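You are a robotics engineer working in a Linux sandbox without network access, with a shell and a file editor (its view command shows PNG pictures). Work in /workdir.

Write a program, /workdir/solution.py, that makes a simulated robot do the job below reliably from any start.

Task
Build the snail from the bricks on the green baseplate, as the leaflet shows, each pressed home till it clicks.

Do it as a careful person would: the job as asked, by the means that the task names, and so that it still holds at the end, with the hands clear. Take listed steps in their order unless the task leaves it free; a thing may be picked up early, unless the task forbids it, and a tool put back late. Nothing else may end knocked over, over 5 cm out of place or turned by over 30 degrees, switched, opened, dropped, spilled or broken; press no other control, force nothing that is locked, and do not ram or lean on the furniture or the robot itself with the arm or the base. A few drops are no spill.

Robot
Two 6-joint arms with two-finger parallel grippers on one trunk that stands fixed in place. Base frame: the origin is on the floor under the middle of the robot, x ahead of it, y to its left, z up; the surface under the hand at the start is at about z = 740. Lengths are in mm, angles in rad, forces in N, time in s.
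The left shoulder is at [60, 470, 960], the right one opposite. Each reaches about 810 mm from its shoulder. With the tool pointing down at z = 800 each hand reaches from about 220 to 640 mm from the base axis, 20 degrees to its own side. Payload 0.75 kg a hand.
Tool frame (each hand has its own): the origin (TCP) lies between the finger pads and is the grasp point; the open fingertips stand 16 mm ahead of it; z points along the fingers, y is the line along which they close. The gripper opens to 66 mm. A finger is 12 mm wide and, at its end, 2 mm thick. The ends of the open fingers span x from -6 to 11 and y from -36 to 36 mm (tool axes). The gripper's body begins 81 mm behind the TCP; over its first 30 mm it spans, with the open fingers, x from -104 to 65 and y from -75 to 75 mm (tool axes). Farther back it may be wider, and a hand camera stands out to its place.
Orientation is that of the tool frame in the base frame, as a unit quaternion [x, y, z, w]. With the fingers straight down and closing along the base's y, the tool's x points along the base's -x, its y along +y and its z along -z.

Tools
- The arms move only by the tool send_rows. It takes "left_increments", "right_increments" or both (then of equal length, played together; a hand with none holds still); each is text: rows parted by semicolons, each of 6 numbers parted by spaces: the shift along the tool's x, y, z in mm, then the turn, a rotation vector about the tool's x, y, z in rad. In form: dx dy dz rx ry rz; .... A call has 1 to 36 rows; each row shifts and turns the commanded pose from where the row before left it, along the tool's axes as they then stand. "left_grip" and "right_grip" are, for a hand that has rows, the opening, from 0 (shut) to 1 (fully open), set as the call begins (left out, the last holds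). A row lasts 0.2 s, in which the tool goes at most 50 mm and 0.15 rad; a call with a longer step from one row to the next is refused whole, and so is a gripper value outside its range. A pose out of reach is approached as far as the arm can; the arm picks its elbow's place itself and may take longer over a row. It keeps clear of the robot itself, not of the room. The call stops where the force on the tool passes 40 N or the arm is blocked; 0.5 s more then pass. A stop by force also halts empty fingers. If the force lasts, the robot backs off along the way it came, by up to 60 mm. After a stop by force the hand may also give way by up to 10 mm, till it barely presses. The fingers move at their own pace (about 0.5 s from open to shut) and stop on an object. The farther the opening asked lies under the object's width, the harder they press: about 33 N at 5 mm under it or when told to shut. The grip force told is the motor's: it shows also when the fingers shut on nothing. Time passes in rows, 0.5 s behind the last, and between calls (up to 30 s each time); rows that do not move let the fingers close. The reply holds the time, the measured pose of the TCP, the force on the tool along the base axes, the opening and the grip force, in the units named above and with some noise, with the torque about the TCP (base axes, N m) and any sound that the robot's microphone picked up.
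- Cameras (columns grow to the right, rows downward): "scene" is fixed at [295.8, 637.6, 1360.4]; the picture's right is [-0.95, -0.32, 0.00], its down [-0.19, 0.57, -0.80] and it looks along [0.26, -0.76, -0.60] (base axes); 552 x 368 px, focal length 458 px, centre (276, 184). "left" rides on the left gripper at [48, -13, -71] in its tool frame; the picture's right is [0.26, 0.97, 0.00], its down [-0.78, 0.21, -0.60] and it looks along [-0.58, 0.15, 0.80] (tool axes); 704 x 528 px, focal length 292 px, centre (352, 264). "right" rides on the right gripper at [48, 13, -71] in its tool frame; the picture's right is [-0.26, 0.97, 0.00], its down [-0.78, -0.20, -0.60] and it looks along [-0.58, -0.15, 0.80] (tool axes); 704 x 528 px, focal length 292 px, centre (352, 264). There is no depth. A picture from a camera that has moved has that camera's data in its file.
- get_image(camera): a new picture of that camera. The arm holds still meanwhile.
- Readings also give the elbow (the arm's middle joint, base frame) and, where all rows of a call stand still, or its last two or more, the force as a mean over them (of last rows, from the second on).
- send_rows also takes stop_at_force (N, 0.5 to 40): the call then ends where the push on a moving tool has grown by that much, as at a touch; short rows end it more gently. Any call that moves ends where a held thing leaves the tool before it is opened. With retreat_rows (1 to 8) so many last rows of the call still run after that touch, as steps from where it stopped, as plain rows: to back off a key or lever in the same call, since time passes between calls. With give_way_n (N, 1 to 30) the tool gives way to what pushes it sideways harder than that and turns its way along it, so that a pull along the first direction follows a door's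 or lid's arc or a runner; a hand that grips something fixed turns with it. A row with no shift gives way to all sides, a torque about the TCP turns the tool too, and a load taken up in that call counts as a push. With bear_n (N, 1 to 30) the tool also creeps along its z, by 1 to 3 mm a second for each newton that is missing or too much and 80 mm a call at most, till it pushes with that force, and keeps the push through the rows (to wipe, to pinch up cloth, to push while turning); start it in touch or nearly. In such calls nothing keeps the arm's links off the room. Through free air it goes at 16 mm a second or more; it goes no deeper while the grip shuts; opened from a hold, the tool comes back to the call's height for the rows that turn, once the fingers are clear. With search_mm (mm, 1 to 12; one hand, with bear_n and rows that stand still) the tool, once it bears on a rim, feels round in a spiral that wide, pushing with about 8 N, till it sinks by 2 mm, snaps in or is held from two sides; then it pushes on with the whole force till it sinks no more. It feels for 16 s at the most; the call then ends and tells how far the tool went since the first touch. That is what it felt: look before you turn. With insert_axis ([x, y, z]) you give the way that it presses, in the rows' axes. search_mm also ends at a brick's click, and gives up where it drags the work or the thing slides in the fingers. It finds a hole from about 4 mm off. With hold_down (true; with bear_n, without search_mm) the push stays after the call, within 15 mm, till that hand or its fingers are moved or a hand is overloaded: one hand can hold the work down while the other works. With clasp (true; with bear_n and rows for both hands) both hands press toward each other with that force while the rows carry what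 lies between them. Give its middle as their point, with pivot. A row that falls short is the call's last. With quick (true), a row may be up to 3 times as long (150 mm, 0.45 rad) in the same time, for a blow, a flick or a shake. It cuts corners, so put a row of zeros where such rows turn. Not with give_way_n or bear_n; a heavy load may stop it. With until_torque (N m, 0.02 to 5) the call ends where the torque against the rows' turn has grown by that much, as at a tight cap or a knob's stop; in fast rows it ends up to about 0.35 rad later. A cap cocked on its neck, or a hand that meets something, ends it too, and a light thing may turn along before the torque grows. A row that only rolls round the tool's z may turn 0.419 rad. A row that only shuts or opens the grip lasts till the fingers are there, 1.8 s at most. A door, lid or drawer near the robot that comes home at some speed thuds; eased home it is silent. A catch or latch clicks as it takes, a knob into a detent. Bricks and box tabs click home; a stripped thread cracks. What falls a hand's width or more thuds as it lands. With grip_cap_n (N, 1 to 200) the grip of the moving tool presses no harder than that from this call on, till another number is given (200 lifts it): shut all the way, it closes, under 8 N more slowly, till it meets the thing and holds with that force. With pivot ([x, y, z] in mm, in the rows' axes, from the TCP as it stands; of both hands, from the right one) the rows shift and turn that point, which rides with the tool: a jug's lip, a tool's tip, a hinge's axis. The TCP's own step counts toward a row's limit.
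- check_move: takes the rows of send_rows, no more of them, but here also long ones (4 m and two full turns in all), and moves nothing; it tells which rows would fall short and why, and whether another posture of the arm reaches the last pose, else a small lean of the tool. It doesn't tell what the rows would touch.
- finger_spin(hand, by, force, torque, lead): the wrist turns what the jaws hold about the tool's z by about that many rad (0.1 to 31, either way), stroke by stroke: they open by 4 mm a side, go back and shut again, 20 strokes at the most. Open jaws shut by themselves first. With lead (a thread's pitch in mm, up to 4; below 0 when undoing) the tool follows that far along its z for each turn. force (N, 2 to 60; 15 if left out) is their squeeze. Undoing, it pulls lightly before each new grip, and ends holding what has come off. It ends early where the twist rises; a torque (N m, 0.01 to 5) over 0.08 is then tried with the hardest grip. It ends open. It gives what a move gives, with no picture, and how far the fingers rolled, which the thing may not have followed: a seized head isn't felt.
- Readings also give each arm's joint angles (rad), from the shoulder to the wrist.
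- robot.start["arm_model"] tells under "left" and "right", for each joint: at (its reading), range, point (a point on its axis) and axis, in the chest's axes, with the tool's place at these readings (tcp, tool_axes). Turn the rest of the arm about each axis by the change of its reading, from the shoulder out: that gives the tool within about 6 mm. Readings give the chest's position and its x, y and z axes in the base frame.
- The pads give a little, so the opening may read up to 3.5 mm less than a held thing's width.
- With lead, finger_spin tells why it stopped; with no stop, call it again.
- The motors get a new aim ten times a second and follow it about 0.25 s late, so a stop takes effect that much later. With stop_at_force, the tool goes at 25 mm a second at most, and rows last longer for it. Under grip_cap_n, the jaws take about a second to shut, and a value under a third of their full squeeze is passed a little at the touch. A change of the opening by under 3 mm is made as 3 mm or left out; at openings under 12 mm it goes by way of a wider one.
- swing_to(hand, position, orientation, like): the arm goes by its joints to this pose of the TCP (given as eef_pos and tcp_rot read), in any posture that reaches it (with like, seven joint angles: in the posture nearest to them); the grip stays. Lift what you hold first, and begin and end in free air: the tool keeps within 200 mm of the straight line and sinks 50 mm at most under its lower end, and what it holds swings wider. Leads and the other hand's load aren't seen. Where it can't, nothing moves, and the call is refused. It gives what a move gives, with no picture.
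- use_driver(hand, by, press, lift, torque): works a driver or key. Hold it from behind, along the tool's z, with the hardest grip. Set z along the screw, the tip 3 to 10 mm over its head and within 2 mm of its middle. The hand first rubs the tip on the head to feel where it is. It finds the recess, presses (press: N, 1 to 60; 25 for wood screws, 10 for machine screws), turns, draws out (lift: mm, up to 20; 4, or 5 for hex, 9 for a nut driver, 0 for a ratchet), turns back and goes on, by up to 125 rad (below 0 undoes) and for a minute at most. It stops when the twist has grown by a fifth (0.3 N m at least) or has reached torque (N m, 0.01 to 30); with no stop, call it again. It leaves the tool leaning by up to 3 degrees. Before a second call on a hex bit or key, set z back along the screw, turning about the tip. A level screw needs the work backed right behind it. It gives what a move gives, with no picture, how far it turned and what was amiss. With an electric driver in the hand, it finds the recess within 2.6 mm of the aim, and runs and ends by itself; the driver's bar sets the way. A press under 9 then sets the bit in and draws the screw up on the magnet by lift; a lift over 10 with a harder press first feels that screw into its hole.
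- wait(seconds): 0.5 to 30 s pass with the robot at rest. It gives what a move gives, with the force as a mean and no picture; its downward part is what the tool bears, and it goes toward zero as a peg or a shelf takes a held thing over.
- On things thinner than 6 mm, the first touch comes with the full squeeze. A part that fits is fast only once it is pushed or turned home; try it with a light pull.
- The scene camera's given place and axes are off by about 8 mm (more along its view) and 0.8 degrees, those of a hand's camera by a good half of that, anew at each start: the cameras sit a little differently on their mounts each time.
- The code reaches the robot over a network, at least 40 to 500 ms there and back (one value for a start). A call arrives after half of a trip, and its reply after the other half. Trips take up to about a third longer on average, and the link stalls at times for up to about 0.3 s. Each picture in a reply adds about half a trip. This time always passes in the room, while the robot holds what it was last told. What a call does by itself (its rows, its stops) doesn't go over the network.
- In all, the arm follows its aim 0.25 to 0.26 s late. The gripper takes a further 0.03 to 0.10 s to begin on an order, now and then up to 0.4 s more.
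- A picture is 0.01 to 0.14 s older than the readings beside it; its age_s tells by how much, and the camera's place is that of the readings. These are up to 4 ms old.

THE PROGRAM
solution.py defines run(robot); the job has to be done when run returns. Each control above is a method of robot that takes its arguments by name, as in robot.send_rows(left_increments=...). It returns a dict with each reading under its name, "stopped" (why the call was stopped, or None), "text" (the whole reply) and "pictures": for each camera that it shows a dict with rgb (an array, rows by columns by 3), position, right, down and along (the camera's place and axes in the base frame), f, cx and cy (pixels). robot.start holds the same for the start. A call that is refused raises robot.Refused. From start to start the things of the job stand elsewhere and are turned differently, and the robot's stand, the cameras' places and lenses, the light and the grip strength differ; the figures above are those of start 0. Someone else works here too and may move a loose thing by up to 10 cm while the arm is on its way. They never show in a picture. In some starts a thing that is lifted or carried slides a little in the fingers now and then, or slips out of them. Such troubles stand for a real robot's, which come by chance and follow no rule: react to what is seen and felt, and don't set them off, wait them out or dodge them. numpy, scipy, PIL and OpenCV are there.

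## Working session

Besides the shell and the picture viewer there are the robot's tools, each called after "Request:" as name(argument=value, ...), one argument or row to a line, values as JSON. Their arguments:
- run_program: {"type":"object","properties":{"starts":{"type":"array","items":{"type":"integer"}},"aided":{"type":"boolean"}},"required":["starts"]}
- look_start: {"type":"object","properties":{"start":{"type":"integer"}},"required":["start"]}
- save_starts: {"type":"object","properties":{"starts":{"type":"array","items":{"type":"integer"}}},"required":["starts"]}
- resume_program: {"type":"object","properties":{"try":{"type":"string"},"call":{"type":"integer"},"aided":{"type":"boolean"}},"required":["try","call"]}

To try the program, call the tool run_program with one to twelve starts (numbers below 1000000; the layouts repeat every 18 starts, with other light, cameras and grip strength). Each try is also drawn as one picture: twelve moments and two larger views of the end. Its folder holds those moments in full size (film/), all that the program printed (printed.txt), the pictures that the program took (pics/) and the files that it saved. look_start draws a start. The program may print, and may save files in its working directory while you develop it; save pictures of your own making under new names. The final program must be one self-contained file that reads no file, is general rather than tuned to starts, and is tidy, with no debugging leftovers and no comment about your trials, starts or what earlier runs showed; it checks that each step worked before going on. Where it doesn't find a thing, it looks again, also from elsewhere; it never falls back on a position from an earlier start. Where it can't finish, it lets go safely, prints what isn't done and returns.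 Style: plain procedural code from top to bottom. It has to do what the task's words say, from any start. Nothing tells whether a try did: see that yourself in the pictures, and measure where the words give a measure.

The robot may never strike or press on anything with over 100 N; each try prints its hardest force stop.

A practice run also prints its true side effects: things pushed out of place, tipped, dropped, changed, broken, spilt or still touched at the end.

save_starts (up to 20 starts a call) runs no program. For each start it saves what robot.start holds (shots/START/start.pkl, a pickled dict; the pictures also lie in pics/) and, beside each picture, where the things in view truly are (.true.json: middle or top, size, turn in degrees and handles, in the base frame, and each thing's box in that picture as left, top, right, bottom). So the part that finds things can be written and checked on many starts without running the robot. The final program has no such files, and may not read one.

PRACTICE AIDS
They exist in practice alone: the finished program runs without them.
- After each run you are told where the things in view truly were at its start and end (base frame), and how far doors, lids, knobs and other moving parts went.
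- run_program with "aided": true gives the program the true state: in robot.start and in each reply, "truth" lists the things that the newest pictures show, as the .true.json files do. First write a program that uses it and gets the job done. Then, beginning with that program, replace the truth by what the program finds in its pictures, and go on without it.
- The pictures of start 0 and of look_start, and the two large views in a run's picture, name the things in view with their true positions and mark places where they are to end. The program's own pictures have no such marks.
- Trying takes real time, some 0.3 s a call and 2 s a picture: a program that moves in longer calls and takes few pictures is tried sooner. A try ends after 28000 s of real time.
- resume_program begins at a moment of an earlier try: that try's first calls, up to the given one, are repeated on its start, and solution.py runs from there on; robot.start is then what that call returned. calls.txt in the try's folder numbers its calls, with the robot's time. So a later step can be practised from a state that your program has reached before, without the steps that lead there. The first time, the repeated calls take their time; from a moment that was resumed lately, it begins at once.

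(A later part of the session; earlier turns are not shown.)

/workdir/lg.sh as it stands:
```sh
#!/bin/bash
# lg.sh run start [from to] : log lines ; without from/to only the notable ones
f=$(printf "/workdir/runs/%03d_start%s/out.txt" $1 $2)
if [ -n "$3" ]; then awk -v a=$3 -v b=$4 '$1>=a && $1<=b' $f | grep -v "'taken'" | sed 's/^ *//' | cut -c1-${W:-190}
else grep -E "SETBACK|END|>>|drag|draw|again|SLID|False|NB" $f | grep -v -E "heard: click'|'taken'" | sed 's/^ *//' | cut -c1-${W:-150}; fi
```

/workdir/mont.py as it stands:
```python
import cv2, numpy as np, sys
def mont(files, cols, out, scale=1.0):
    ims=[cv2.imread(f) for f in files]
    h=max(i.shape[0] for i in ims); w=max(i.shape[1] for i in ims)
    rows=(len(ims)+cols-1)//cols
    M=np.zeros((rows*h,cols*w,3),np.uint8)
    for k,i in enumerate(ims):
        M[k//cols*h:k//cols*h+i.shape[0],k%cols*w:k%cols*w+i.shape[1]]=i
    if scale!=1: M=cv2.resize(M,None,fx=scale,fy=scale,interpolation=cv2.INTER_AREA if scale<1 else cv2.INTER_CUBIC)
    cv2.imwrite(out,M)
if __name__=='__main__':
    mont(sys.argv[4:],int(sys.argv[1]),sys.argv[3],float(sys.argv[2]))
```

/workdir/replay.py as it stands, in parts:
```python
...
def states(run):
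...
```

Request:
run_program(
  starts=[36,20,21,26,29,30,33,34,22,23],
  aided=false,
)

```text
start 36: the program ran to its end; ended at 2231 s after 1122 calls; force stops 1, the hardest at 40 N; side effects: none; picture: runs/030_start36/film.png
truly, at the start (base frame, mm): green base plate middle [528.0, -85.0, 745.0], turned 89.0 degrees; yellow two-by-two sloped brick middle [422.0, -338.0, 752.0], turned -4.0 degrees; yellow two-by-four brick middle [396.0, 85.0, 752.0], turned -80.0 degrees; yellow two-by-four brick middle [510.0, -346.0, 752.0], turned 68.0 degrees; red two-by-three brick middle [485.0, 58.0, 752.0], turned 89.0 degrees; red two-by-three brick middle [432.0, -50.0, 752.0], turned 151.0 degrees; yellow two-by-two brick middle [497.0, 224.0, 752.0], turned 24.0 degrees; red two-by-two brick middle [369.0, -30.0, 752.0], turned 168.0 degrees; white two-by-two brick middle [533.0, -262.0, 752.0], turned 180.0 degrees; blue two-by-two brick middle [494.0, 169.0, 752.0], turned -98.0 degrees; yellow two-by-three brick middle [671.0, -372.0, 752.0], turned 66.0 degrees; red two-by-two sloped brick middle [537.0, 72.0, 752.0], turned -157.0 degrees; blue two-by-two brick middle [679.0, 220.0, 752.0], turned -57.0 degrees; blue two-by-two sloped brick middle [642.0, -100.0, 752.0], turned -23.0 degrees; blue two-by-two building plate middle [602.0, -225.0, 745.0], turned 7.0 degrees; yellow two-by-two building plate middle [389.0, -152.0, 745.0], turned -83.0 degrees
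truly, at the end (base frame, mm): green base plate middle [447.0, -222.0, 745.0], turned 33.0 degrees; yellow two-by-two sloped brick middle [380.0, -266.0, 758.0], turned -147.0 degrees; yellow two-by-four brick middle [474.0, -205.0, 758.0], turned -147.0 degrees; yellow two-by-four brick middle [420.0, -240.0, 758.0], turned 33.0 degrees; red two-by-three brick middle [400.0, -253.0, 777.0], turned -147.0 degrees; red two-by-two brick middle [393.0, -257.0, 797.0], turned 123.0 degrees; yellow two-by-three brick middle [494.0, -192.0, 797.0], turned 33.0 degrees; red two-by-two sloped brick middle [393.0, -257.0, 816.0], turned -147.0 degrees; blue two-by-two building plate middle [420.0, -240.0, 829.0], turned 33.0 degrees; yellow two-by-two building plate middle [501.0, -187.0, 809.0], turned -57.0 degrees; black round brick middle [498.0, -199.0, 822.0], turned 113.0 degrees; post knob middle [397.0, -560.0, 750.0], turned 0.0 degrees; post knob middle [397.0, -616.0, 750.0], turned 0.0 degrees; toadstool flat middle [465.0, -645.0, 774.0], turned -90.0 degrees; post knob middle [397.0, -672.0, 750.0], turned 0.0 degrees; hill flat middle [530.0, -645.0, 773.0], turned -90.0 degrees

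start 20: the program ran to its end; ended at 1488 s after 967 calls; force stops 0; side effects: none; picture: runs/030_start20/film.png
truly, at the start (base frame, mm): green base plate middle [515.0, -185.0, 745.0], turned 83.0 degrees; yellow two-by-two sloped brick middle [652.0, -256.0, 752.0], turned -5.0 degrees; yellow two-by-four brick middle [452.0, 80.0, 752.0], turned -146.0 degrees; yellow two-by-four brick middle [505.0, -399.0, 752.0], turned 173.0 degrees; red two-by-three brick middle [393.0, 160.0, 752.0], turned 134.0 degrees; red two-by-three brick middle [630.0, -75.0, 752.0], turned -106.0 degrees; yellow two-by-two brick middle [480.0, -45.0, 752.0], turned -117.0 degrees; red two-by-two brick middle [593.0, 132.0, 752.0], turned -103.0 degrees; white two-by-two brick middle [635.0, -337.0, 752.0], turned 104.0 degrees; blue two-by-two brick middle [555.0, -39.0, 752.0], turned -155.0 degrees; yellow two-by-three brick middle [400.0, -26.0, 752.0], turned 84.0 degrees; red two-by-two sloped brick middle [389.0, -127.0, 752.0], turned -13.0 degrees; blue two-by-two brick middle [566.0, 20.0, 752.0], turned 113.0 degrees; blue two-by-two sloped brick middle [563.0, -452.0, 752.0], turned -3.0 degrees; blue two-by-two building plate middle [423.0, -489.0, 745.0], turned 0.0 degrees; yellow two-by-two building plate middle [388.0, -289.0, 745.0], turned -146.0 degrees
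truly, at the end (base frame, mm): green base plate middle [443.0, -231.0, 745.0], turned 56.0 degrees; yellow two-by-two sloped brick middle [398.0, -297.0, 758.0], turned -124.0 degrees; yellow two-by-four brick middle [461.0, -204.0, 758.0], turned -124.0 degrees; yellow two-by-four brick middle [425.0, -257.0, 758.0], turned -124.0 degrees; red two-by-three brick middle [438.0, -237.0, 777.0], turned -124.0 degrees; red two-by-three brick middle [412.0, -277.0, 777.0], turned -124.0 degrees; yellow two-by-two brick middle [469.0, -191.0, 777.0], turned -124.0 degrees; red two-by-two brick middle [407.0, -284.0, 797.0], turned -124.0 degrees; white two-by-two brick middle [425.0, -258.0, 797.0], turned 146.0 degrees; blue two-by-two brick middle [443.0, -231.0, 797.0], turned -124.0 degrees; yellow two-by-three brick middle [474.0, -184.0, 796.0], turned 56.0 degrees; red two-by-two sloped brick middle [407.0, -284.0, 816.0], turned -124.0 degrees; blue two-by-two brick middle [425.0, -258.0, 816.0], turned 146.0 degrees; blue two-by-two sloped brick middle [443.0, -231.0, 816.0], turned 56.0 degrees; blue two-by-two building plate middle [425.0, -258.0, 829.0], turned 56.0 degrees; yellow two-by-two building plate middle [478.0, -177.0, 809.0], turned -123.0 degrees

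start 21: the program ran to its end; ended at 1508 s after 889 calls; force stops 1, the hardest at 40 N; side effects: none; picture: runs/030_start21/film.png
truly, at the start (base frame, mm): green base plate middle [485.0, -11.0, 745.0], turned 171.0 degrees; yellow two-by-two sloped brick middle [363.0, -122.0, 752.0], turned -141.0 degrees; yellow two-by-four brick middle [487.0, 119.0, 752.0], turned 114.0 degrees; yellow two-by-four brick middle [379.0, -248.0, 752.0], turned 108.0 degrees; red two-by-three brick middle [627.0, 193.0, 752.0], turned -49.0 degrees; red two-by-three brick middle [293.0, -187.0, 752.0], turned 103.0 degrees; yellow two-by-two brick middle [419.0, 100.0, 752.0], turned -177.0 degrees; red two-by-two brick middle [424.0, -178.0, 752.0], turned 101.0 degrees; white two-by-two brick middle [417.0, -329.0, 752.0], turned -171.0 degrees; blue two-by-two brick middle [292.0, 180.0, 752.0], turned 125.0 degrees; yellow two-by-three brick middle [443.0, -111.0, 752.0], turned 4.0 degrees; red two-by-two sloped brick middle [319.0, 34.0, 752.0], turned -148.0 degrees; blue two-by-two brick middle [382.0, 236.0, 752.0], turned -178.0 degrees; blue two-by-two sloped brick middle [320.0, -398.0, 752.0], turned 2.0 degrees; blue two-by-two building plate middle [526.0, -120.0, 745.0], turned 151.0 degrees; yellow two-by-two building plate middle [476.0, -233.0, 745.0], turned 75.0 degrees
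truly, at the end (base frame, mm): green base plate middle [436.0, -198.0, 745.0], turned -150.0 degrees; yellow two-by-two sloped brick middle [366.0, -238.0, 758.0], turned -150.0 degrees; yellow two-by-four brick middle [463.0, -182.0, 758.0], turned 30.0 degrees; yellow two-by-four brick middle [408.0, -214.0, 758.0], turned 30.0 degrees; red two-by-three brick middle [387.0, -226.0, 777.0], turned 30.0 degrees; red two-by-two brick middle [380.0, -230.0, 797.0], turned 120.0 degrees; yellow two-by-three brick middle [484.0, -170.0, 797.0], turned 30.0 degrees; red two-by-two sloped brick middle [380.0, -230.0, 816.0], turned -150.0 degrees; blue two-by-two building plate middle [408.0, -214.0, 829.0], turned 120.0 degrees; yellow two-by-two building plate middle [491.0, -166.0, 809.0], turned 120.0 degrees; black round brick middle [488.0, -176.0, 822.0], turned 66.0 degrees; post knob middle [297.0, -560.0, 750.0], turned 0.0 degrees; post knob middle [297.0, -616.0, 750.0], turned 0.0 degrees; fir tree flat middle [498.0, -595.0, 801.0], turned -90.0 degrees; toadstool flat middle [365.0, -645.0, 774.0], turned -90.0 degrees; hill flat middle [430.0, -645.0, 773.0], turned -90.0 degrees

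start 26: the program ran to its end; ended at 1353 s after 932 calls; force stops 2, the hardest at 46 N; side effects: none; picture: runs/030_start26/film.png
truly, at the start (base frame, mm): green base plate middle [530.0, -49.0, 745.0], turned 175.0 degrees; yellow two-by-two sloped brick middle [574.0, -332.0, 752.0], turned 154.0 degrees; yellow two-by-four brick middle [517.0, 57.0, 752.0], turned -89.0 degrees; yellow two-by-four brick middle [408.0, -249.0, 752.0], turned 60.0 degrees; red two-by-three brick middle [361.0, 198.0, 752.0], turned 77.0 degrees; red two-by-three brick middle [445.0, -462.0, 752.0], turned 124.0 degrees; yellow two-by-two brick middle [522.0, 159.0, 752.0], turned -2.0 degrees; red two-by-two brick middle [383.0, -136.0, 752.0], turned -39.0 degrees; white two-by-two brick middle [304.0, -118.0, 752.0], turned -5.0 degrees; blue two-by-two brick middle [282.0, -4.0, 752.0], turned -155.0 degrees; yellow two-by-three brick middle [328.0, -258.0, 752.0], turned 120.0 degrees; red two-by-two sloped brick middle [316.0, -66.0, 752.0], turned -4.0 degrees; blue two-by-two brick middle [394.0, 20.0, 752.0], turned -55.0 degrees; blue two-by-two sloped brick middle [531.0, -156.0, 752.0], turned -70.0 degrees; blue two-by-two building plate middle [509.0, -266.0, 745.0], turned -69.0 degrees; yellow two-by-two building plate middle [312.0, -407.0, 745.0], turned -89.0 degrees
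truly, at the end (base frame, mm): green base plate middle [388.0, -155.0, 745.0], turned -125.0 degrees; yellow two-by-two sloped brick middle [342.0, -221.0, 758.0], turned -125.0 degrees; yellow two-by-four brick middle [407.0, -129.0, 758.0], turned 55.0 degrees; yellow two-by-four brick middle [370.0, -182.0, 758.0], turned 55.0 degrees; red two-by-three brick middle [384.0, -162.0, 777.0], turned 54.0 degrees; red two-by-three brick middle [356.0, -201.0, 777.0], turned -125.0 degrees; red two-by-two brick middle [351.0, -208.0, 797.0], turned -35.0 degrees; white two-by-two brick middle [370.0, -182.0, 797.0], turned -35.0 degrees; yellow two-by-three brick middle [421.0, -110.0, 796.0], turned 55.0 degrees; red two-by-two sloped brick middle [351.0, -208.0, 816.0], turned -125.0 degrees; blue two-by-two sloped brick middle [388.0, -156.0, 816.0], turned 55.0 degrees; blue two-by-two building plate middle [370.0, -182.0, 829.0], turned -35.0 degrees; yellow two-by-two building plate middle [425.0, -103.0, 809.0], turned -35.0 degrees; black round brick middle [427.0, -114.0, 822.0], turned -161.0 degrees; post knob middle [297.0, -560.0, 750.0], turned 0.0 degrees; fir tree flat middle [498.0, -595.0, 801.0], turned -90.0 degrees

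start 29: the program ran to its end; ended at 1474 s after 849 calls; force stops 3, the hardest at 42 N; side effects: none; picture: runs/030_start29/film.png
truly, at the start (base frame, mm): green base plate middle [440.0, -35.0, 745.0], turned 92.0 degrees; yellow two-by-two sloped brick middle [446.0, -201.0, 752.0], turned 100.0 degrees; yellow two-by-four brick middle [522.0, 208.0, 752.0], turned 18.0 degrees; yellow two-by-four brick middle [313.0, -243.0, 752.0], turned 9.0 degrees; red two-by-three brick middle [298.0, 33.0, 752.0], turned -100.0 degrees; red two-by-three brick middle [425.0, -309.0, 752.0], turned -179.0 degrees; yellow two-by-two brick middle [295.0, -133.0, 752.0], turned 57.0 degrees; red two-by-two brick middle [342.0, -41.0, 752.0], turned 180.0 degrees; white two-by-two brick middle [389.0, -209.0, 752.0], turned -51.0 degrees; blue two-by-two brick middle [578.0, -31.0, 752.0], turned -48.0 degrees; yellow two-by-three brick middle [375.0, -395.0, 752.0], turned 41.0 degrees; red two-by-two sloped brick middle [336.0, 167.0, 752.0], turned 151.0 degrees; blue two-by-two brick middle [418.0, 251.0, 752.0], turned 153.0 degrees; blue two-by-two sloped brick middle [522.0, -265.0, 752.0], turned 137.0 degrees; blue two-by-two building plate middle [511.0, -179.0, 745.0], turned -37.0 degrees; yellow two-by-two building plate middle [507.0, -397.0, 745.0], turned -42.0 degrees
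truly, at the end (base frame, mm): green base plate middle [358.0, -221.0, 745.0], turned 53.0 degrees; yellow two-by-two sloped brick middle [309.0, -285.0, 758.0], turned -127.0 degrees; yellow two-by-four brick middle [377.0, -196.0, 758.0], turned -127.0 degrees; yellow two-by-four brick middle [338.0, -247.0, 758.0], turned 53.0 degrees; red two-by-three brick middle [353.0, -227.0, 777.0], turned -127.0 degrees; red two-by-three brick middle [324.0, -266.0, 777.0], turned -127.0 degrees; red two-by-two brick middle [319.0, -272.0, 797.0], turned 143.0 degrees; white two-by-two brick middle [338.0, -247.0, 797.0], turned -37.0 degrees; blue two-by-two brick middle [358.0, -221.0, 797.0], turned -37.0 degrees; yellow two-by-three brick middle [391.0, -176.0, 797.0], turned 53.0 degrees; red two-by-two sloped brick middle [319.0, -272.0, 816.0], turned -127.0 degrees; blue two-by-two brick middle [338.0, -247.0, 816.0], turned 143.0 degrees; blue two-by-two sloped brick middle [358.0, -221.0, 816.0], turned 53.0 degrees; blue two-by-two building plate middle [338.0, -247.0, 829.0], turned -37.0 degrees; black round brick middle [398.0, -181.0, 822.0], turned 14.0 degrees; post knob middle [297.0, -510.0, 750.0], turned 0.0 degrees

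start 30: the program ran to its end; ended at 1592 s after 874 calls; force stops 0; side effects: none; picture: runs/030_start30/film.png
truly, at the start (base frame, mm): green base plate middle [482.0, 29.0, 745.0], turned 91.0 degrees; yellow two-by-two sloped brick middle [428.0, 185.0, 752.0], turned 6.0 degrees; yellow two-by-four brick middle [356.0, 19.0, 752.0], turned -152.0 degrees; yellow two-by-four brick middle [590.0, -310.0, 752.0], turned 12.0 degrees; red two-by-three brick middle [368.0, 331.0, 752.0], turned -58.0 degrees; red two-by-three brick middle [339.0, -113.0, 752.0], turned -131.0 degrees; yellow two-by-two brick middle [498.0, 229.0, 752.0], turned 150.0 degrees; red two-by-two brick middle [566.0, 51.0, 752.0], turned 7.0 degrees; white two-by-two brick middle [379.0, -228.0, 752.0], turned 81.0 degrees; blue two-by-two brick middle [434.0, 355.0, 752.0], turned -8.0 degrees; yellow two-by-three brick middle [456.0, -153.0, 752.0], turned 11.0 degrees; red two-by-two sloped brick middle [521.0, 164.0, 752.0], turned -55.0 degrees; blue two-by-two brick middle [549.0, 289.0, 752.0], turned 125.0 degrees; blue two-by-two sloped brick middle [598.0, -54.0, 752.0], turned -25.0 degrees; blue two-by-two building plate middle [451.0, -218.0, 745.0], turned 84.0 degrees; yellow two-by-two building plate middle [603.0, -123.0, 745.0], turned 129.0 degrees
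truly, at the end (base frame, mm): green base plate middle [403.0, -209.0, 745.0], turned 37.0 degrees; yellow two-by-two sloped brick middle [339.0, -257.0, 758.0], turned -143.0 degrees; yellow two-by-four brick middle [428.0, -189.0, 758.0], turned -143.0 degrees; yellow two-by-four brick middle [377.0, -228.0, 758.0], turned 37.0 degrees; red two-by-three brick middle [396.0, -214.0, 777.0], turned -143.0 degrees; red two-by-three brick middle [358.0, -242.0, 777.0], turned -143.0 degrees; yellow two-by-two brick middle [441.0, -180.0, 777.0], turned 127.0 degrees; red two-by-two brick middle [351.0, -247.0, 797.0], turned 37.0 degrees; white two-by-two brick middle [377.0, -228.0, 797.0], turned 37.0 degrees; blue two-by-two brick middle [403.0, -209.0, 797.0], turned -53.0 degrees; yellow two-by-three brick middle [447.0, -175.0, 796.0], turned 37.0 degrees; red two-by-two sloped brick middle [351.0, -247.0, 816.0], turned -143.0 degrees; blue two-by-two brick middle [377.0, -228.0, 816.0], turned 127.0 degrees; blue two-by-two sloped brick middle [402.0, -209.0, 816.0], turned 37.0 degrees; blue two-by-two building plate middle [377.0, -228.0, 829.0], turned 127.0 degrees; yellow two-by-two building plate middle [454.0, -170.0, 809.0], turned 127.0 degrees

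start 33: the program ran to its end; ended at 1479 s after 794 calls; force stops 0; side effects: none; picture: runs/030_start33/film.png
truly, at the start (base frame, mm): green base plate middle [436.0, -83.0, 745.0], turned 90.0 degrees; yellow two-by-two sloped brick middle [346.0, -165.0, 752.0], turned -102.0 degrees; yellow two-by-four brick middle [481.0, 66.0, 752.0], turned 167.0 degrees; yellow two-by-four brick middle [315.0, 15.0, 752.0], turned 1.0 degrees; red two-by-three brick middle [535.0, -60.0, 752.0], turned -80.0 degrees; red two-by-three brick middle [431.0, -372.0, 752.0], turned -49.0 degrees; yellow two-by-two brick middle [523.0, 209.0, 752.0], turned -50.0 degrees; red two-by-two brick middle [288.0, -194.0, 752.0], turned -47.0 degrees; white two-by-two brick middle [421.0, -231.0, 752.0], turned 158.0 degrees; blue two-by-two brick middle [458.0, 175.0, 752.0], turned -51.0 degrees; yellow two-by-three brick middle [390.0, -306.0, 752.0], turned -166.0 degrees; red two-by-two sloped brick middle [383.0, 152.0, 752.0], turned -145.0 degrees; blue two-by-two brick middle [406.0, 52.0, 752.0], turned -30.0 degrees; blue two-by-two sloped brick middle [508.0, -232.0, 752.0], turned -123.0 degrees; blue two-by-two building plate middle [554.0, -400.0, 745.0], turned 171.0 degrees; yellow two-by-two building plate middle [365.0, -233.0, 745.0], turned -95.0 degrees
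truly, at the end (base frame, mm): green base plate middle [406.0, -180.0, 745.0], turned 29.0 degrees; yellow two-by-two sloped brick middle [336.0, -219.0, 758.0], turned -151.0 degrees; yellow two-by-four brick middle [434.0, -165.0, 758.0], turned 29.0 degrees; yellow two-by-four brick middle [378.0, -196.0, 758.0], turned 29.0 degrees; red two-by-three brick middle [399.0, -184.0, 777.0], turned 29.0 degrees; red two-by-three brick middle [357.0, -208.0, 777.0], turned 29.0 degrees; yellow two-by-two brick middle [448.0, -157.0, 777.0], turned 29.0 degrees; red two-by-two brick middle [350.0, -212.0, 797.0], turned -61.0 degrees; white two-by-two brick middle [378.0, -196.0, 797.0], turned 119.0 degrees; blue two-by-two brick middle [378.0, -196.0, 816.0], turned -61.0 degrees; yellow two-by-three brick middle [455.0, -154.0, 797.0], turned -151.0 degrees; red two-by-two sloped brick middle [350.0, -212.0, 816.0], turned -151.0 degrees; blue two-by-two brick middle [406.0, -181.0, 797.0], turned -61.0 degrees; blue two-by-two sloped brick middle [406.0, -181.0, 816.0], turned 29.0 degrees; blue two-by-two building plate middle [378.0, -196.0, 829.0], turned -151.0 degrees; yellow two-by-two building plate middle [462.0, -150.0, 810.0], turned -61.0 degrees

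start 34: the program ran to its end; ended at 1391 s after 765 calls; force stops 2, the hardest at 42 N; side effects: none; picture: runs/030_start34/film.png
truly, at the start (base frame, mm): green base plate middle [432.0, -71.0, 745.0], turned 91.0 degrees; yellow two-by-two sloped brick middle [515.0, -409.0, 752.0], turned -109.0 degrees; yellow two-by-four brick middle [311.0, -158.0, 752.0], turned -44.0 degrees; yellow two-by-four brick middle [348.0, -374.0, 752.0], turned 152.0 degrees; red two-by-three brick middle [406.0, 152.0, 752.0], turned -45.0 degrees; red two-by-three brick middle [473.0, -344.0, 752.0], turned 74.0 degrees; yellow two-by-two brick middle [352.0, -57.0, 752.0], turned -178.0 degrees; red two-by-two brick middle [298.0, -63.0, 752.0], turned -133.0 degrees; white two-by-two brick middle [414.0, -239.0, 752.0], turned -126.0 degrees; blue two-by-two brick middle [401.0, 244.0, 752.0], turned 155.0 degrees; yellow two-by-three brick middle [521.0, -152.0, 752.0], turned -81.0 degrees; red two-by-two sloped brick middle [315.0, 47.0, 752.0], turned 117.0 degrees; blue two-by-two brick middle [539.0, -23.0, 752.0], turned -52.0 degrees; blue two-by-two sloped brick middle [292.0, -301.0, 752.0], turned -179.0 degrees; blue two-by-two building plate middle [312.0, -238.0, 745.0], turned -172.0 degrees; yellow two-by-two building plate middle [427.0, -417.0, 745.0], turned 34.0 degrees
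truly, at the end (base frame, mm): green base plate middle [423.0, -195.0, 745.0], turned 38.0 degrees; yellow two-by-two sloped brick middle [360.0, -244.0, 758.0], turned -142.0 degrees; yellow two-by-four brick middle [448.0, -176.0, 758.0], turned -142.0 degrees; yellow two-by-four brick middle [398.0, -215.0, 758.0], turned -142.0 degrees; red two-by-three brick middle [417.0, -200.0, 777.0], turned -142.0 degrees; red two-by-three brick middle [379.0, -230.0, 777.0], turned 38.0 degrees; yellow two-by-two brick middle [461.0, -166.0, 777.0], turned -142.0 degrees; red two-by-two brick middle [372.0, -234.0, 797.0], turned -142.0 degrees; white two-by-two brick middle [398.0, -215.0, 797.0], turned -142.0 degrees; blue two-by-two brick middle [398.0, -215.0, 816.0], turned -142.0 degrees; yellow two-by-three brick middle [468.0, -161.0, 797.0], turned -142.0 degrees; red two-by-two sloped brick middle [372.0, -234.0, 816.0], turned -142.0 degrees; blue two-by-two brick middle [423.0, -195.0, 797.0], turned -52.0 degrees; blue two-by-two sloped brick middle [423.0, -195.0, 816.0], turned 38.0 degrees; yellow two-by-two building plate middle [474.0, -156.0, 809.0], turned 38.0 degrees; black round brick middle [463.0, -155.0, 822.0], turned 161.0 degrees

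start 22: the program ran to its end; ended at 1686 s after 1032 calls; force stops 0; side effects: none; picture: runs/030_start22/film.png
truly, at the start (base frame, mm): green base plate middle [424.0, -53.0, 745.0], turned -85.0 degrees; yellow two-by-two sloped brick middle [364.0, -323.0, 752.0], turned 32.0 degrees; yellow two-by-four brick middle [285.0, 72.0, 752.0], turned -92.0 degrees; yellow two-by-four brick middle [416.0, -461.0, 752.0], turned 62.0 degrees; red two-by-three brick middle [296.0, -28.0, 752.0], turned 166.0 degrees; red two-by-three brick middle [294.0, -323.0, 752.0], turned 61.0 degrees; yellow two-by-two brick middle [481.0, 148.0, 752.0], turned -27.0 degrees; red two-by-two brick middle [522.0, -126.0, 752.0], turned -144.0 degrees; white two-by-two brick middle [318.0, -243.0, 752.0], turned -33.0 degrees; blue two-by-two brick middle [367.0, 178.0, 752.0], turned 118.0 degrees; yellow two-by-three brick middle [296.0, -122.0, 752.0], turned 21.0 degrees; red two-by-two sloped brick middle [506.0, 89.0, 752.0], turned 32.0 degrees; blue two-by-two brick middle [419.0, 101.0, 752.0], turned 88.0 degrees; blue two-by-two sloped brick middle [300.0, -461.0, 752.0], turned 164.0 degrees; blue two-by-two building plate middle [531.0, -253.0, 745.0], turned -91.0 degrees; yellow two-by-two building plate middle [417.0, -207.0, 745.0], turned -122.0 degrees
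truly, at the end (base frame, mm): green base plate middle [415.0, -210.0, 745.0], turned -157.0 degrees; yellow two-by-two sloped brick middle [342.0, -241.0, 758.0], turned -157.0 degrees; yellow two-by-four brick middle [445.0, -197.0, 758.0], turned -157.0 degrees; yellow two-by-four brick middle [386.0, -222.0, 758.0], turned 23.0 degrees; red two-by-three brick middle [408.0, -213.0, 777.0], turned -156.0 degrees; red two-by-three brick middle [364.0, -232.0, 777.0], turned 23.0 degrees; yellow two-by-two brick middle [459.0, -190.0, 777.0], turned -67.0 degrees; red two-by-two brick middle [356.0, -235.0, 797.0], turned 113.0 degrees; white two-by-two brick middle [386.0, -222.0, 797.0], turned -67.0 degrees; blue two-by-two brick middle [386.0, -223.0, 816.0], turned 113.0 degrees; yellow two-by-three brick middle [467.0, -187.0, 797.0], turned 24.0 degrees; red two-by-two sloped brick middle [356.0, -235.0, 816.0], turned -157.0 degrees; blue two-by-two brick middle [415.0, -210.0, 797.0], turned 23.0 degrees; blue two-by-two sloped brick middle [415.0, -210.0, 816.0], turned 23.0 degrees; blue two-by-two building plate middle [386.0, -223.0, 829.0], turned 23.0 degrees; yellow two-by-two building plate middle [474.0, -184.0, 809.0], turned -157.0 degrees

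start 23: the program ran to its end; ended at 1494 s after 942 calls; force stops 0; side effects: none; picture: runs/030_start23/film.png
truly, at the start (base frame, mm): green base plate middle [517.0, -57.0, 745.0], turned 33.0 degrees; yellow two-by-two sloped brick middle [478.0, -217.0, 752.0], turned -136.0 degrees; yellow two-by-four brick middle [336.0, 107.0, 752.0], turned 95.0 degrees; yellow two-by-four brick middle [304.0, -180.0, 752.0], turned -86.0 degrees; red two-by-three brick middle [552.0, 213.0, 752.0], turned 87.0 degrees; red two-by-three brick middle [374.0, 28.0, 752.0], turned 100.0 degrees; yellow two-by-two brick middle [532.0, 83.0, 752.0], turned 31.0 degrees; red two-by-two brick middle [277.0, 53.0, 752.0], turned 164.0 degrees; white two-by-two brick middle [384.0, -186.0, 752.0], turned 52.0 degrees; blue two-by-two brick middle [313.0, -40.0, 752.0], turned -141.0 degrees; yellow two-by-three brick middle [403.0, -414.0, 752.0], turned -162.0 degrees; red two-by-two sloped brick middle [482.0, 168.0, 752.0], turned -158.0 degrees; blue two-by-two brick middle [418.0, 100.0, 752.0], turned -88.0 degrees; blue two-by-two sloped brick middle [368.0, -122.0, 752.0], turned -86.0 degrees; blue two-by-two building plate middle [321.0, -308.0, 745.0], turned 85.0 degrees; yellow two-by-two building plate middle [309.0, -102.0, 745.0], turned -59.0 degrees
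truly, at the end (base frame, mm): green base plate middle [452.0, -263.0, 745.0], turned 38.0 degrees; yellow two-by-two sloped brick middle [389.0, -312.0, 758.0], turned -142.0 degrees; yellow two-by-four brick middle [477.0, -243.0, 758.0], turned 38.0 degrees; yellow two-by-four brick middle [427.0, -283.0, 758.0], turned -142.0 degrees; red two-by-three brick middle [446.0, -268.0, 777.0], turned 38.0 degrees; red two-by-three brick middle [408.0, -297.0, 777.0], turned 38.0 degrees; yellow two-by-two brick middle [490.0, -233.0, 777.0], turned 38.0 degrees; red two-by-two brick middle [402.0, -302.0, 797.0], turned 128.0 degrees; white two-by-two brick middle [427.0, -282.0, 797.0], turned 39.0 degrees; blue two-by-two brick middle [452.0, -262.0, 797.0], turned -141.0 degrees; yellow two-by-three brick middle [496.0, -228.0, 797.0], turned -142.0 degrees; red two-by-two sloped brick middle [402.0, -302.0, 816.0], turned -142.0 degrees; blue two-by-two brick middle [427.0, -283.0, 816.0], turned -51.0 degrees; blue two-by-two sloped brick middle [452.0, -262.0, 816.0], turned 39.0 degrees; blue two-by-two building plate middle [427.0, -283.0, 829.0], turned 129.0 degrees; yellow two-by-two building plate middle [502.0, -223.0, 809.0], turned -52.0 degrees
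```

```bash
cd /workdir
mkdir -p old/r030 && cp p*.py dbg.py old/r030/; for s in 36 20 21 26 29 30 33 34 22 23; do echo "== $s clicks $(grep -c "heard: click" runs/030_start$s/out.txt) surveys $(grep -c ' loose ' runs/030_start$s/out.txt) $(cat runs/030_start$s/printed.txt)"; W=150 ./lg.sh 30 $s | grep -v -E "drag|END|pushed 6 False"; grep -E "sticks|regrasp" runs/030_start$s/out.txt | sed 's/^ *//'; done
```

```text
== 36 clicks 17 surveys 1 
826 c393    d43 k74 rel [3.7 -0.9 45.7 -0.6 1.0 -0.1] base [454.4 -223.7 740.6 32.1] held [-0.8 0.1 -26.1 1.9] 0.63 0.72 SLID
1254 c625 SETBACK a pose is out of reach
1334 c655    d85 k126 rel [-0.8 -0.9 46.8 -0.0 -2.1 -0.1] base [448.7 -225.8 740.5 31.9] held [-3.3 0.1 -23.9 -3.0] 0.62 0.74 SLID
1398 c688 SETBACK the fingers did not get round the brick
1385 c680 regrasp [-2.6 -1.3 -2.6] [-0.2 -28.0 -5.2 -7.7 -2.5 5.7]
1390 c683 regrasp [-3.3 0.8 -6.3] [-0.2 -30.0 -1.5 -4.9 -1.1 1.0]
1396 c686 regrasp [-0.3 2.4 -4.5] [-1.1 -30.6 -2.6 -3.9 -1.0 0.6]
1554 c754 regrasp [1.6 2.2 3.6] [-0.7 -28.8 -5.9 1.6 -5.0 -2.9]
2130 c1079 sticks 2.33
== 20 clicks 17 surveys 1 
362 c206    >> ['stopped in row 5 (right hand): the held thing left the tool; the commanded pose is now the measured one']
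362 c206 SETBACK the arm was stopped
1458 c951 pressed 24 False [-2.0 -0.4 -3.3]
1478 c964 pressed 24 False [-0.6 -1.1 -3.3]
1056 c686 regrasp [1.2 2.9 3.6] [0.2 -25.4 -7.4 -1.5 -2.2 -1.0]
1366 c888 regrasp [1.3 2.2 3.7] [1.0 -30.8 -4.0 0.1 -4.5 -0.0]
1370 c891 regrasp [-2.9 0.1 -3.7] [2.2 -29.3 -3.8 0.7 -1.7 0.8]
1428 c933 sticks 3.81
== 21 clicks 17 surveys 3 
353 c165    >> ['stopped in row 17 (right hand): the held thing left the tool; the commanded pose is now the measured one']
353 c165 SETBACK the arm was stopped
== 26 clicks 17 surveys 1 
87 c40 SETBACK the brick is not where it was
132 c65    >> ['stopped in row 4 (right hand): the held thing left the tool; the commanded pose is now the measured one']
132 c65 SETBACK the arm was stopped
1025 c700    d101 k144 rel [1.2 -0.2 41.3 0.0 3.8 0.2] base [390.2 -150.6 741.3 54.8] held [2.2 0.3 -27.7 4.1] 0.78 0.78 SLID
1123 c777    >> ['stopped in row 7 (right hand): the force on the tool passed its limit at 40 N (the readings are from after the stop); the commanded 
1123 c777 SETBACK the arm was stopped
1141 c788    >> ['stopped in row 1 (right hand): the force on the tool passed its limit at 46 N (the readings are from after the stop); the commanded 
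921 c626 regrasp [2.2 -1.5 2.9] [-0.3 -26.3 -10.4 3.2 -0.6 -1.3]
== 29 clicks 17 surveys 3 
293 c137 SETBACK the brick is not where it was
514 c269 regrasp [2.9 1.5 2.6] [1.3 -20.4 -3.4 -3.7 -1.7 2.0]
1290 c743 regrasp [0.4 2.7 3.4] [-1.7 -24.3 -9.6 2.1 2.4 -3.2]
1370 c785 regrasp [1.7 3.3 3.8] [0.2 -26.8 -13.2 -1.4 3.2 0.5]
1374 c788 regrasp [-1.5 -1.3 -3.7] [1.1 -29.6 -3.6 -2.0 -3.2 -1.4]
== 30 clicks 17 surveys 1 
755 c403 SETBACK the brick is not where it was
994 c545 regrasp [2.0 -1.6 3.1] [-1.6 -26.7 -6.6 0.4 -0.3 1.0]
1027 c561 regrasp [1.1 3.3 2.9] [-0.7 -27.3 -5.7 2.1 -3.2 0.1]
== 33 clicks 17 surveys 1 
== 34 clicks 16 surveys 1 
635 c342 SETBACK the brick is not where it was
1065 c582    >> ['heard: thud']
1090 c596    >> ['stopped in row 2 (right hand): the force on the tool passed its limit at 42 N (the readings are from after the stop); the commanded 
1090 c596 pressed 46 False [-3.6 -3.7 -8.4]
1116 c611    >> ['stopped in row 3 (right hand): the force on the tool passed its limit at 41 N (the readings are from after the stop); the commanded 
1116 c611 pressed 42 False [-2.8 -2.9 -8.2]
903 c484 regrasp [2.9 0.9 3.9] [-1.1 -23.8 -10.0 -0.3 2.9 1.5]
1131 c620 regrasp [3.8 0.7 1.2] [0.4 -12.9 -4.8 -1.4 -0.7 2.5]
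== 22 clicks 17 surveys 1 
1492 c916 again 2.85 [-0.9 -1.0] [-0.5 1.4 0.3]
1556 c963 SETBACK the brick did not go onto its studs
710 c404 regrasp [0.3 2.8 3.2] [0.3 -26.9 -1.7 0.1 -4.2 4.4]
1580 c975 regrasp [-2.5 -1.6 -2.7] [-1.8 -27.6 -12.2 4.0 8.0 -3.6]
== 23 clicks 17 surveys 3 
685 c412 SETBACK the brick is not where it was
899 c545 regrasp [0.5 3.0 2.7] [1.1 -28.0 -3.5 0.5 -6.4 -0.3]
1027 c620 regrasp [1.2 2.4 1.1] [0.1 -23.0 -4.9 0.3 -3.2 -4.7]
```

```bash
cd /workdir && cat > lb.sh <<'E'
#!/bin/bash
# brief log: lb.sh run start t0 t1
W=200 /workdir/lg.sh $1 $2 $3 $4 | sed -E 's/base \[([0-9.-]+) ([0-9.-]+) ([0-9.-]+) [0-9.-]+\]/b \1 \2 \3/; s/ c[0-9]+ +/ /; s/ \(the readings.*//; s/; the commanded.*//' | grep -v nudge | cut -c1-${W:-140}
E
chmod +x lb.sh; ./lb.sh 30 34 1025 1185; echo; ./lb.sh 30 26 1095 1215
```

```text
1030 >> ['heard: click']
1032 pressed 26 True [-2.3 -1.0 -2.1]
1037 d70 k108 rel [-0.2 0.1 1.3 -0.0 -0.4 -0.0] b 430.3 -199.3 742.2 held left 0.76 0.85 
1037 === PIECE 13 blue plate
1042 pick right blue plate [316.5 -242.6 742.1] off [0.1 0.3 -0.0] match 0.84 lean 0.00 cost 18.44
1049 grasp miss [0.1 -0.1 2.0] width 30.90
1055 d71 k110 rel [-0.9 0.2 42.9 -0.0 0.3 -0.0] b 430.1 -199.4 742.4 held [-0.4 0.3 -13.4 0.1] 0.75 0.78 
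1059 d72 k111 rel [1.5 -0.2 8.4 -0.1 -0.5 0.3] b 430.1 -199.3 742.8 held [-0.5 0.3 -13.2 0.1] 0.79 0.78 
1062 d73 k112 rel [0.2 -0.5 4.5 0.0 -0.4 0.3] b 430.3 -199.3 742.7 held [-0.6 0.4 -12.8 0.1] 0.79 0.79 
1065 >> ['heard: thud']
1067 d74 k113 rel [-0.8 0.2 -3.9 0.0 0.0 -0.0] b 430.2 -199.4 742.2 held left 0.75 0.81 
1090 >> ['stopped in row 2 (right hand): the force on the tool passed its limit at 42 N
1090 pressed 46 False [-3.6 -3.7 -8.4]
1095 d75 k114 rel [-0.8 0.2 -3.8 0.0 0.1 -0.0] b 430.0 -199.7 741.9 held left 0.74 0.81 
1116 >> ['stopped in row 3 (right hand): the force on the tool passed its limit at 41 N
1116 pressed 42 False [-2.8 -2.9 -8.2]
1122 d76 k115 rel [-0.7 0.2 -4.1 0.0 0.1 -0.0] b 429.6 -199.9 742.1 held left 0.74 0.82 
1122 === PIECE 14 yellow plate
1127 pick right yellow plate [429.8 -421.5 741.1] off [0.1 1.5 0.0] match 0.85 lean 0.00 cost 1.49
1131 regrasp [3.8 0.7 1.2] [0.4 -12.9 -4.8 -1.4 -0.7 2.5]
1138 grasp miss [0.2 0.5 1.3] width 30.90
1145 d77 k117 rel [-3.0 2.9 36.9 0.0 0.8 0.3] b 430.0 -199.8 742.9 held [-0.4 0.3 -13.4 0.2] 0.77 0.73 
1149 d78 k118 rel [1.1 -0.2 8.7 -0.0 -0.5 0.3] b 429.9 -199.9 742.9 held [-0.5 0.3 -13.1 0.2] 0.79 0.70 
1152 d79 k119 rel [0.6 0.1 4.6 -0.1 -0.4 0.4] b 429.9 -199.8 742.6 held [-0.5 0.3 -13.2 0.2] 0.79 0.71 
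1154 d80 k120 rel [1.0 0.1 6.3 -0.1 -0.5 0.4] b 429.9 -199.6 742.6 held [-0.5 0.3 -13.2 0.3] 0.80 0.71 
1161 d81 k121 rel [0.7 0.4 4.3 -0.1 -0.4 0.4] b 430.0 -199.7 742.7 held [-0.4 0.3 -13.3 0.4] 0.79 0.71 
1164 d82 k122 rel [1.2 1.0 6.0 0.0 -0.5 0.4] b 430.0 -199.8 742.6 held [-0.4 0.3 -13.3 0.4] 0.80 0.70 
1175 d83 k123 rel [1.7 -0.3 4.2 0.0 -0.7 0.1] b 429.9 -199.7 742.7 held [-0.3 0.3 -13.3 0.5] 0.80 0.71 
1178 d84 k124 rel [2.3 -0.3 5.7 0.1 -0.9 0.1] b 429.9 -199.7 742.7 held [-0.3 0.3 -13.4 0.5] 0.79 0.72 

1099 d113 k157 rel [-0.2 0.2 3.3 -0.0 -0.1 0.1] b 388.3 -152.9 740.7 held left 0.74 0.79 
1107 >> ['heard: click']
1109 pressed 18 True [-1.3 -0.7 -1.9]
1114 d114 k158 rel [-0.6 0.2 1.4 -0.0 -0.0 0.0] b 388.4 -153.2 740.7 held left 0.74 0.83 
1114 === PIECE 14 yellow plate
1119 pick right yellow plate [312.4 -405.1 740.3] off [2.8 -0.8 0.0] match 0.85 lean 0.00 cost 1.43
1123 >> ['stopped in row 7 (right hand): the force on the tool passed its limit at 40 N
1123 SETBACK the arm was stopped
1136 pick right yellow plate [312.2 -404.9 740.3] off [-0.2 0.3 0.0] match 0.85 lean 0.00 cost 0.93
1141 >> ['stopped in row 1 (right hand): the force on the tool passed its limit at 46 N
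1141 grasp miss [-0.1 0.4 1.0] width 30.70
1147 d115 k163 rel [-2.6 -0.5 35.0 -0.5 1.0 0.2] b 388.3 -153.4 741.3 held [0.4 0.3 -13.7 0.0] 0.77 0.78 
1150 d116 k164 rel [0.1 0.2 5.6 -0.2 -0.3 -0.1] b 388.4 -153.3 741.7 held [0.3 0.3 -13.5 0.0] 0.78 0.78 
1153 d117 k165 rel [-0.1 0.1 3.1 -0.3 -0.3 0.0] b 388.4 -152.9 741.7 held [0.3 0.3 -13.5 0.0] 0.78 0.78 
1158 d118 k166 rel [-0.2 0.1 3.7 -0.0 -0.1 0.0] b 388.2 -153.1 741.5 held left 0.79 0.85 
1165 >> ['heard: click']
1167 pressed 18 True [-1.7 0.8 -1.9]
1172 d119 k167 rel [-0.5 0.1 1.0 -0.0 -0.1 0.1] b 387.6 -153.4 741.5 held left 0.79 0.84 
1172 === PIECE 15 black round
1177 pick right black round [280.3 -183.4 740.2] off [1.0 1.8 0.0] match 0.84 lean 0.00 cost 3.34
1182 grasp miss [-1.8 -0.4 0.0] width 13.90
1191 d120 k169 rel [0.0 0.2 39.6 0.3 1.0 -0.1] b 388.0 -154.0 742.0 held [-2.3 0.2 -25.1 -0.1] 0.78 0.72 
1194 d121 k170 rel [1.1 -2.0 9.3 -0.4 -0.5 -0.2] b 387.9 -153.4 742.1 held [-2.5 0.3 -24.8 -0.2] 0.80 0.74 
1198 d122 k171 rel [0.1 1.2 3.6 -0.1 0.1 0.1] b 388.2 -153.5 741.9 held [-2.5 0.4 -24.7 -0.1] 0.79 0.72 
1203 pushed 6 False
1205 d123 k172 rel [0.8 1.4 4.3 -0.2 0.0 -0.0] b 387.8 -153.5 742.2 held [-2.6 0.3 -24.3 -0.1] 0.79 0.69 
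1207 d124 k173 rel [0.9 1.3 5.6 -0.3 -0.1 -0.1] b 387.7 -153.6 741.8 held [-2.6 0.3 -24.3 -0.1] 0.80 0.71 
1210 d125 k174 rel [-1.1 0.2 3.9 -0.1 0.4 -0.2] b 388.1 -153.4 742.0 held [-2.6 0.3 -24.2 -0.1] 0.79 0.67 
```

```bash
cd /workdir && python mont.py 2 0.6 v/a.png runs/030_start34/d_072_p13.jpg runs/030_start34/d_073_p13.jpg runs/030_start34/d_074_p13.jpg runs/030_start34/d_076_p13.jpg
```

```text
(no output)
```

View /workdir/v/a.png

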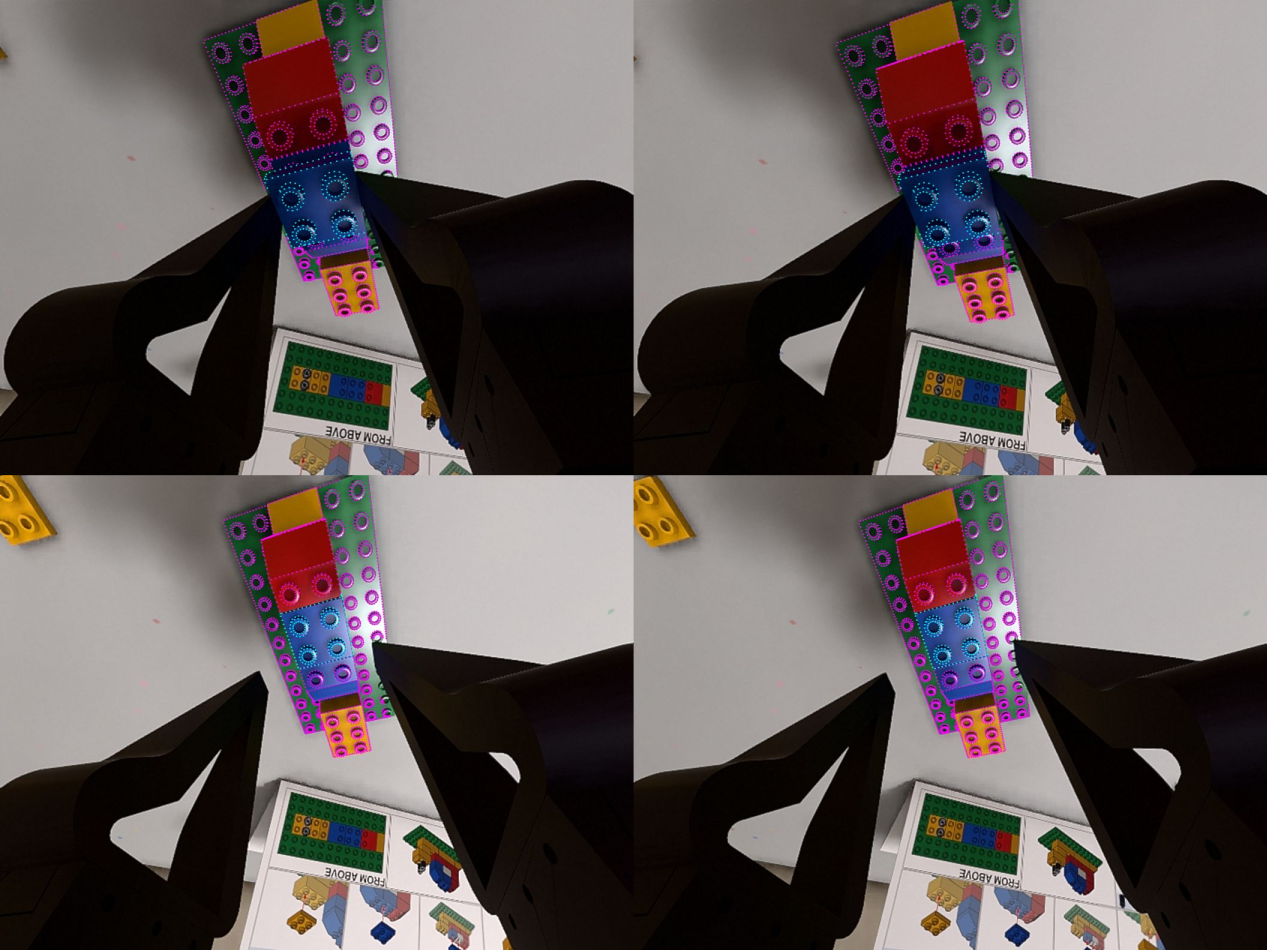

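View /workdir/runs/030_start34/film.png

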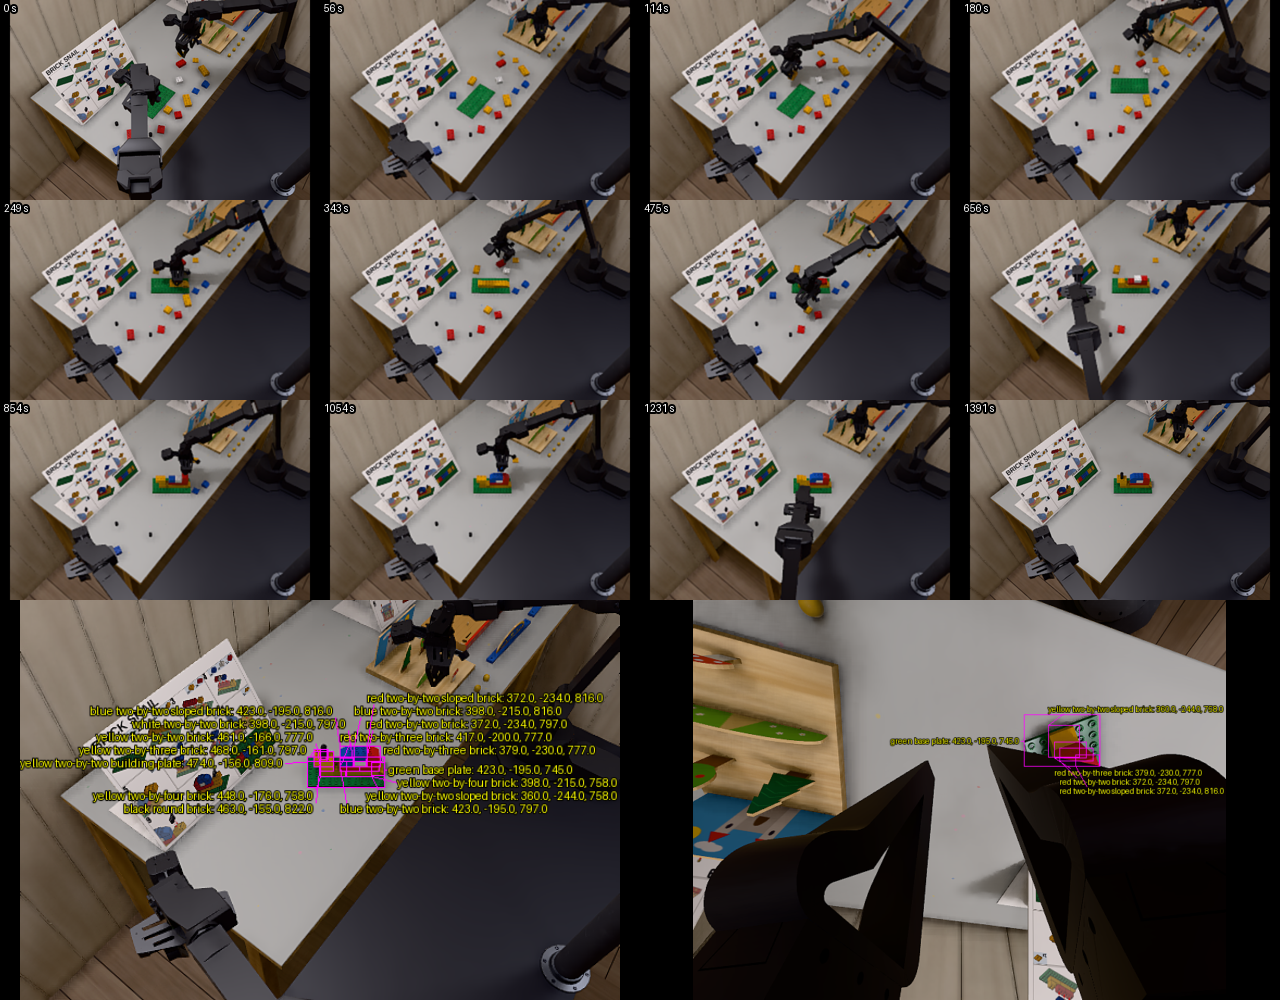

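```bash
cd /workdir && awk '$1>=1058 && $1<=1068' runs/030_start34/out.txt | cut -c1-150; sed -n 574,586p runs/030_start34/calls.txt; ls runs/030_start34/ | grep -v '^d_'; ls runs/030_start34/film; python - <<'E'
import cv2, glob, numpy as np
fs=sorted(glob.glob('/workdir/runs/030_start34/film/*'))
ims=[cv2.imread(f) for f in fs]
print([i.shape for i in ims][-5:])
a=[cv2.resize(i,(828,552),interpolation=cv2.INTER_CUBIC) for i in ims[9:12]]
import replay
L,ps=replay.states('runs/030_start34')
b=cv2.imread(ps[112]); c=cv2.resize(b[150:350,230:530],(828,552),interpolation=cv2.INTER_CUBIC)
c=(255*(c/255.)**0.6).astype(np.uint8)
cv2.imwrite('v/a.png',np.vstack([np.hstack([a[0],a[2]]),np.hstack([a[1],c])]))
E
```

```text
  1059 c579    d72 k111 rel [1.5 -0.2 8.4 -0.1 -0.5 0.3] base [430.1 -199.3 742.8 37.0] held [-0.5 0.3 -13.2 0.1] 0.79 0.78 
  1059 c579 nudge 0 h 4.31 miss [-0.4 -0.0] [0.1 -0.0 -0.3]
  1062 c581    d73 k112 rel [0.2 -0.5 4.5 0.0 -0.4 0.3] base [430.3 -199.3 742.7 37.0] held [-0.6 0.4 -12.8 0.1] 0.79 0.79 
  1065 c582    >> ['heard: thud']
  1067 c584    d74 k113 rel [-0.8 0.2 -3.9 0.0 0.0 -0.0] base [430.2 -199.4 742.2 37.1] held left 0.75 0.81 
574 1055.0 s get_image
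575 1057.1 s send_rows
576 1059.1 s send_rows
577 1059.4 s get_image
578 1062.0 s send_rows
579 1062.4 s get_image
580 1065.1 s send_rows
581 1067.1 s send_rows
582 1067.5 s get_image
583 1069.7 s send_rows
584 1071.5 s send_rows
585 1073.4 s send_rows
586 1075.4 s send_rows
calls.txt
film
film.png
map.png
out.txt
pics
printed.txt
solution.py
states.pkl
00_0s.png
01_56s.png
02_114s.png
03_180s.png
04_249s.png
05_343s.png
06_475s.png
07_656s.png
08_854s.png
09_1054s.png
10_1231s.png
11_1391s.png
[(400, 640, 3), (400, 640, 3), (400, 640, 3), (400, 640, 3), (400, 640, 3)]
```

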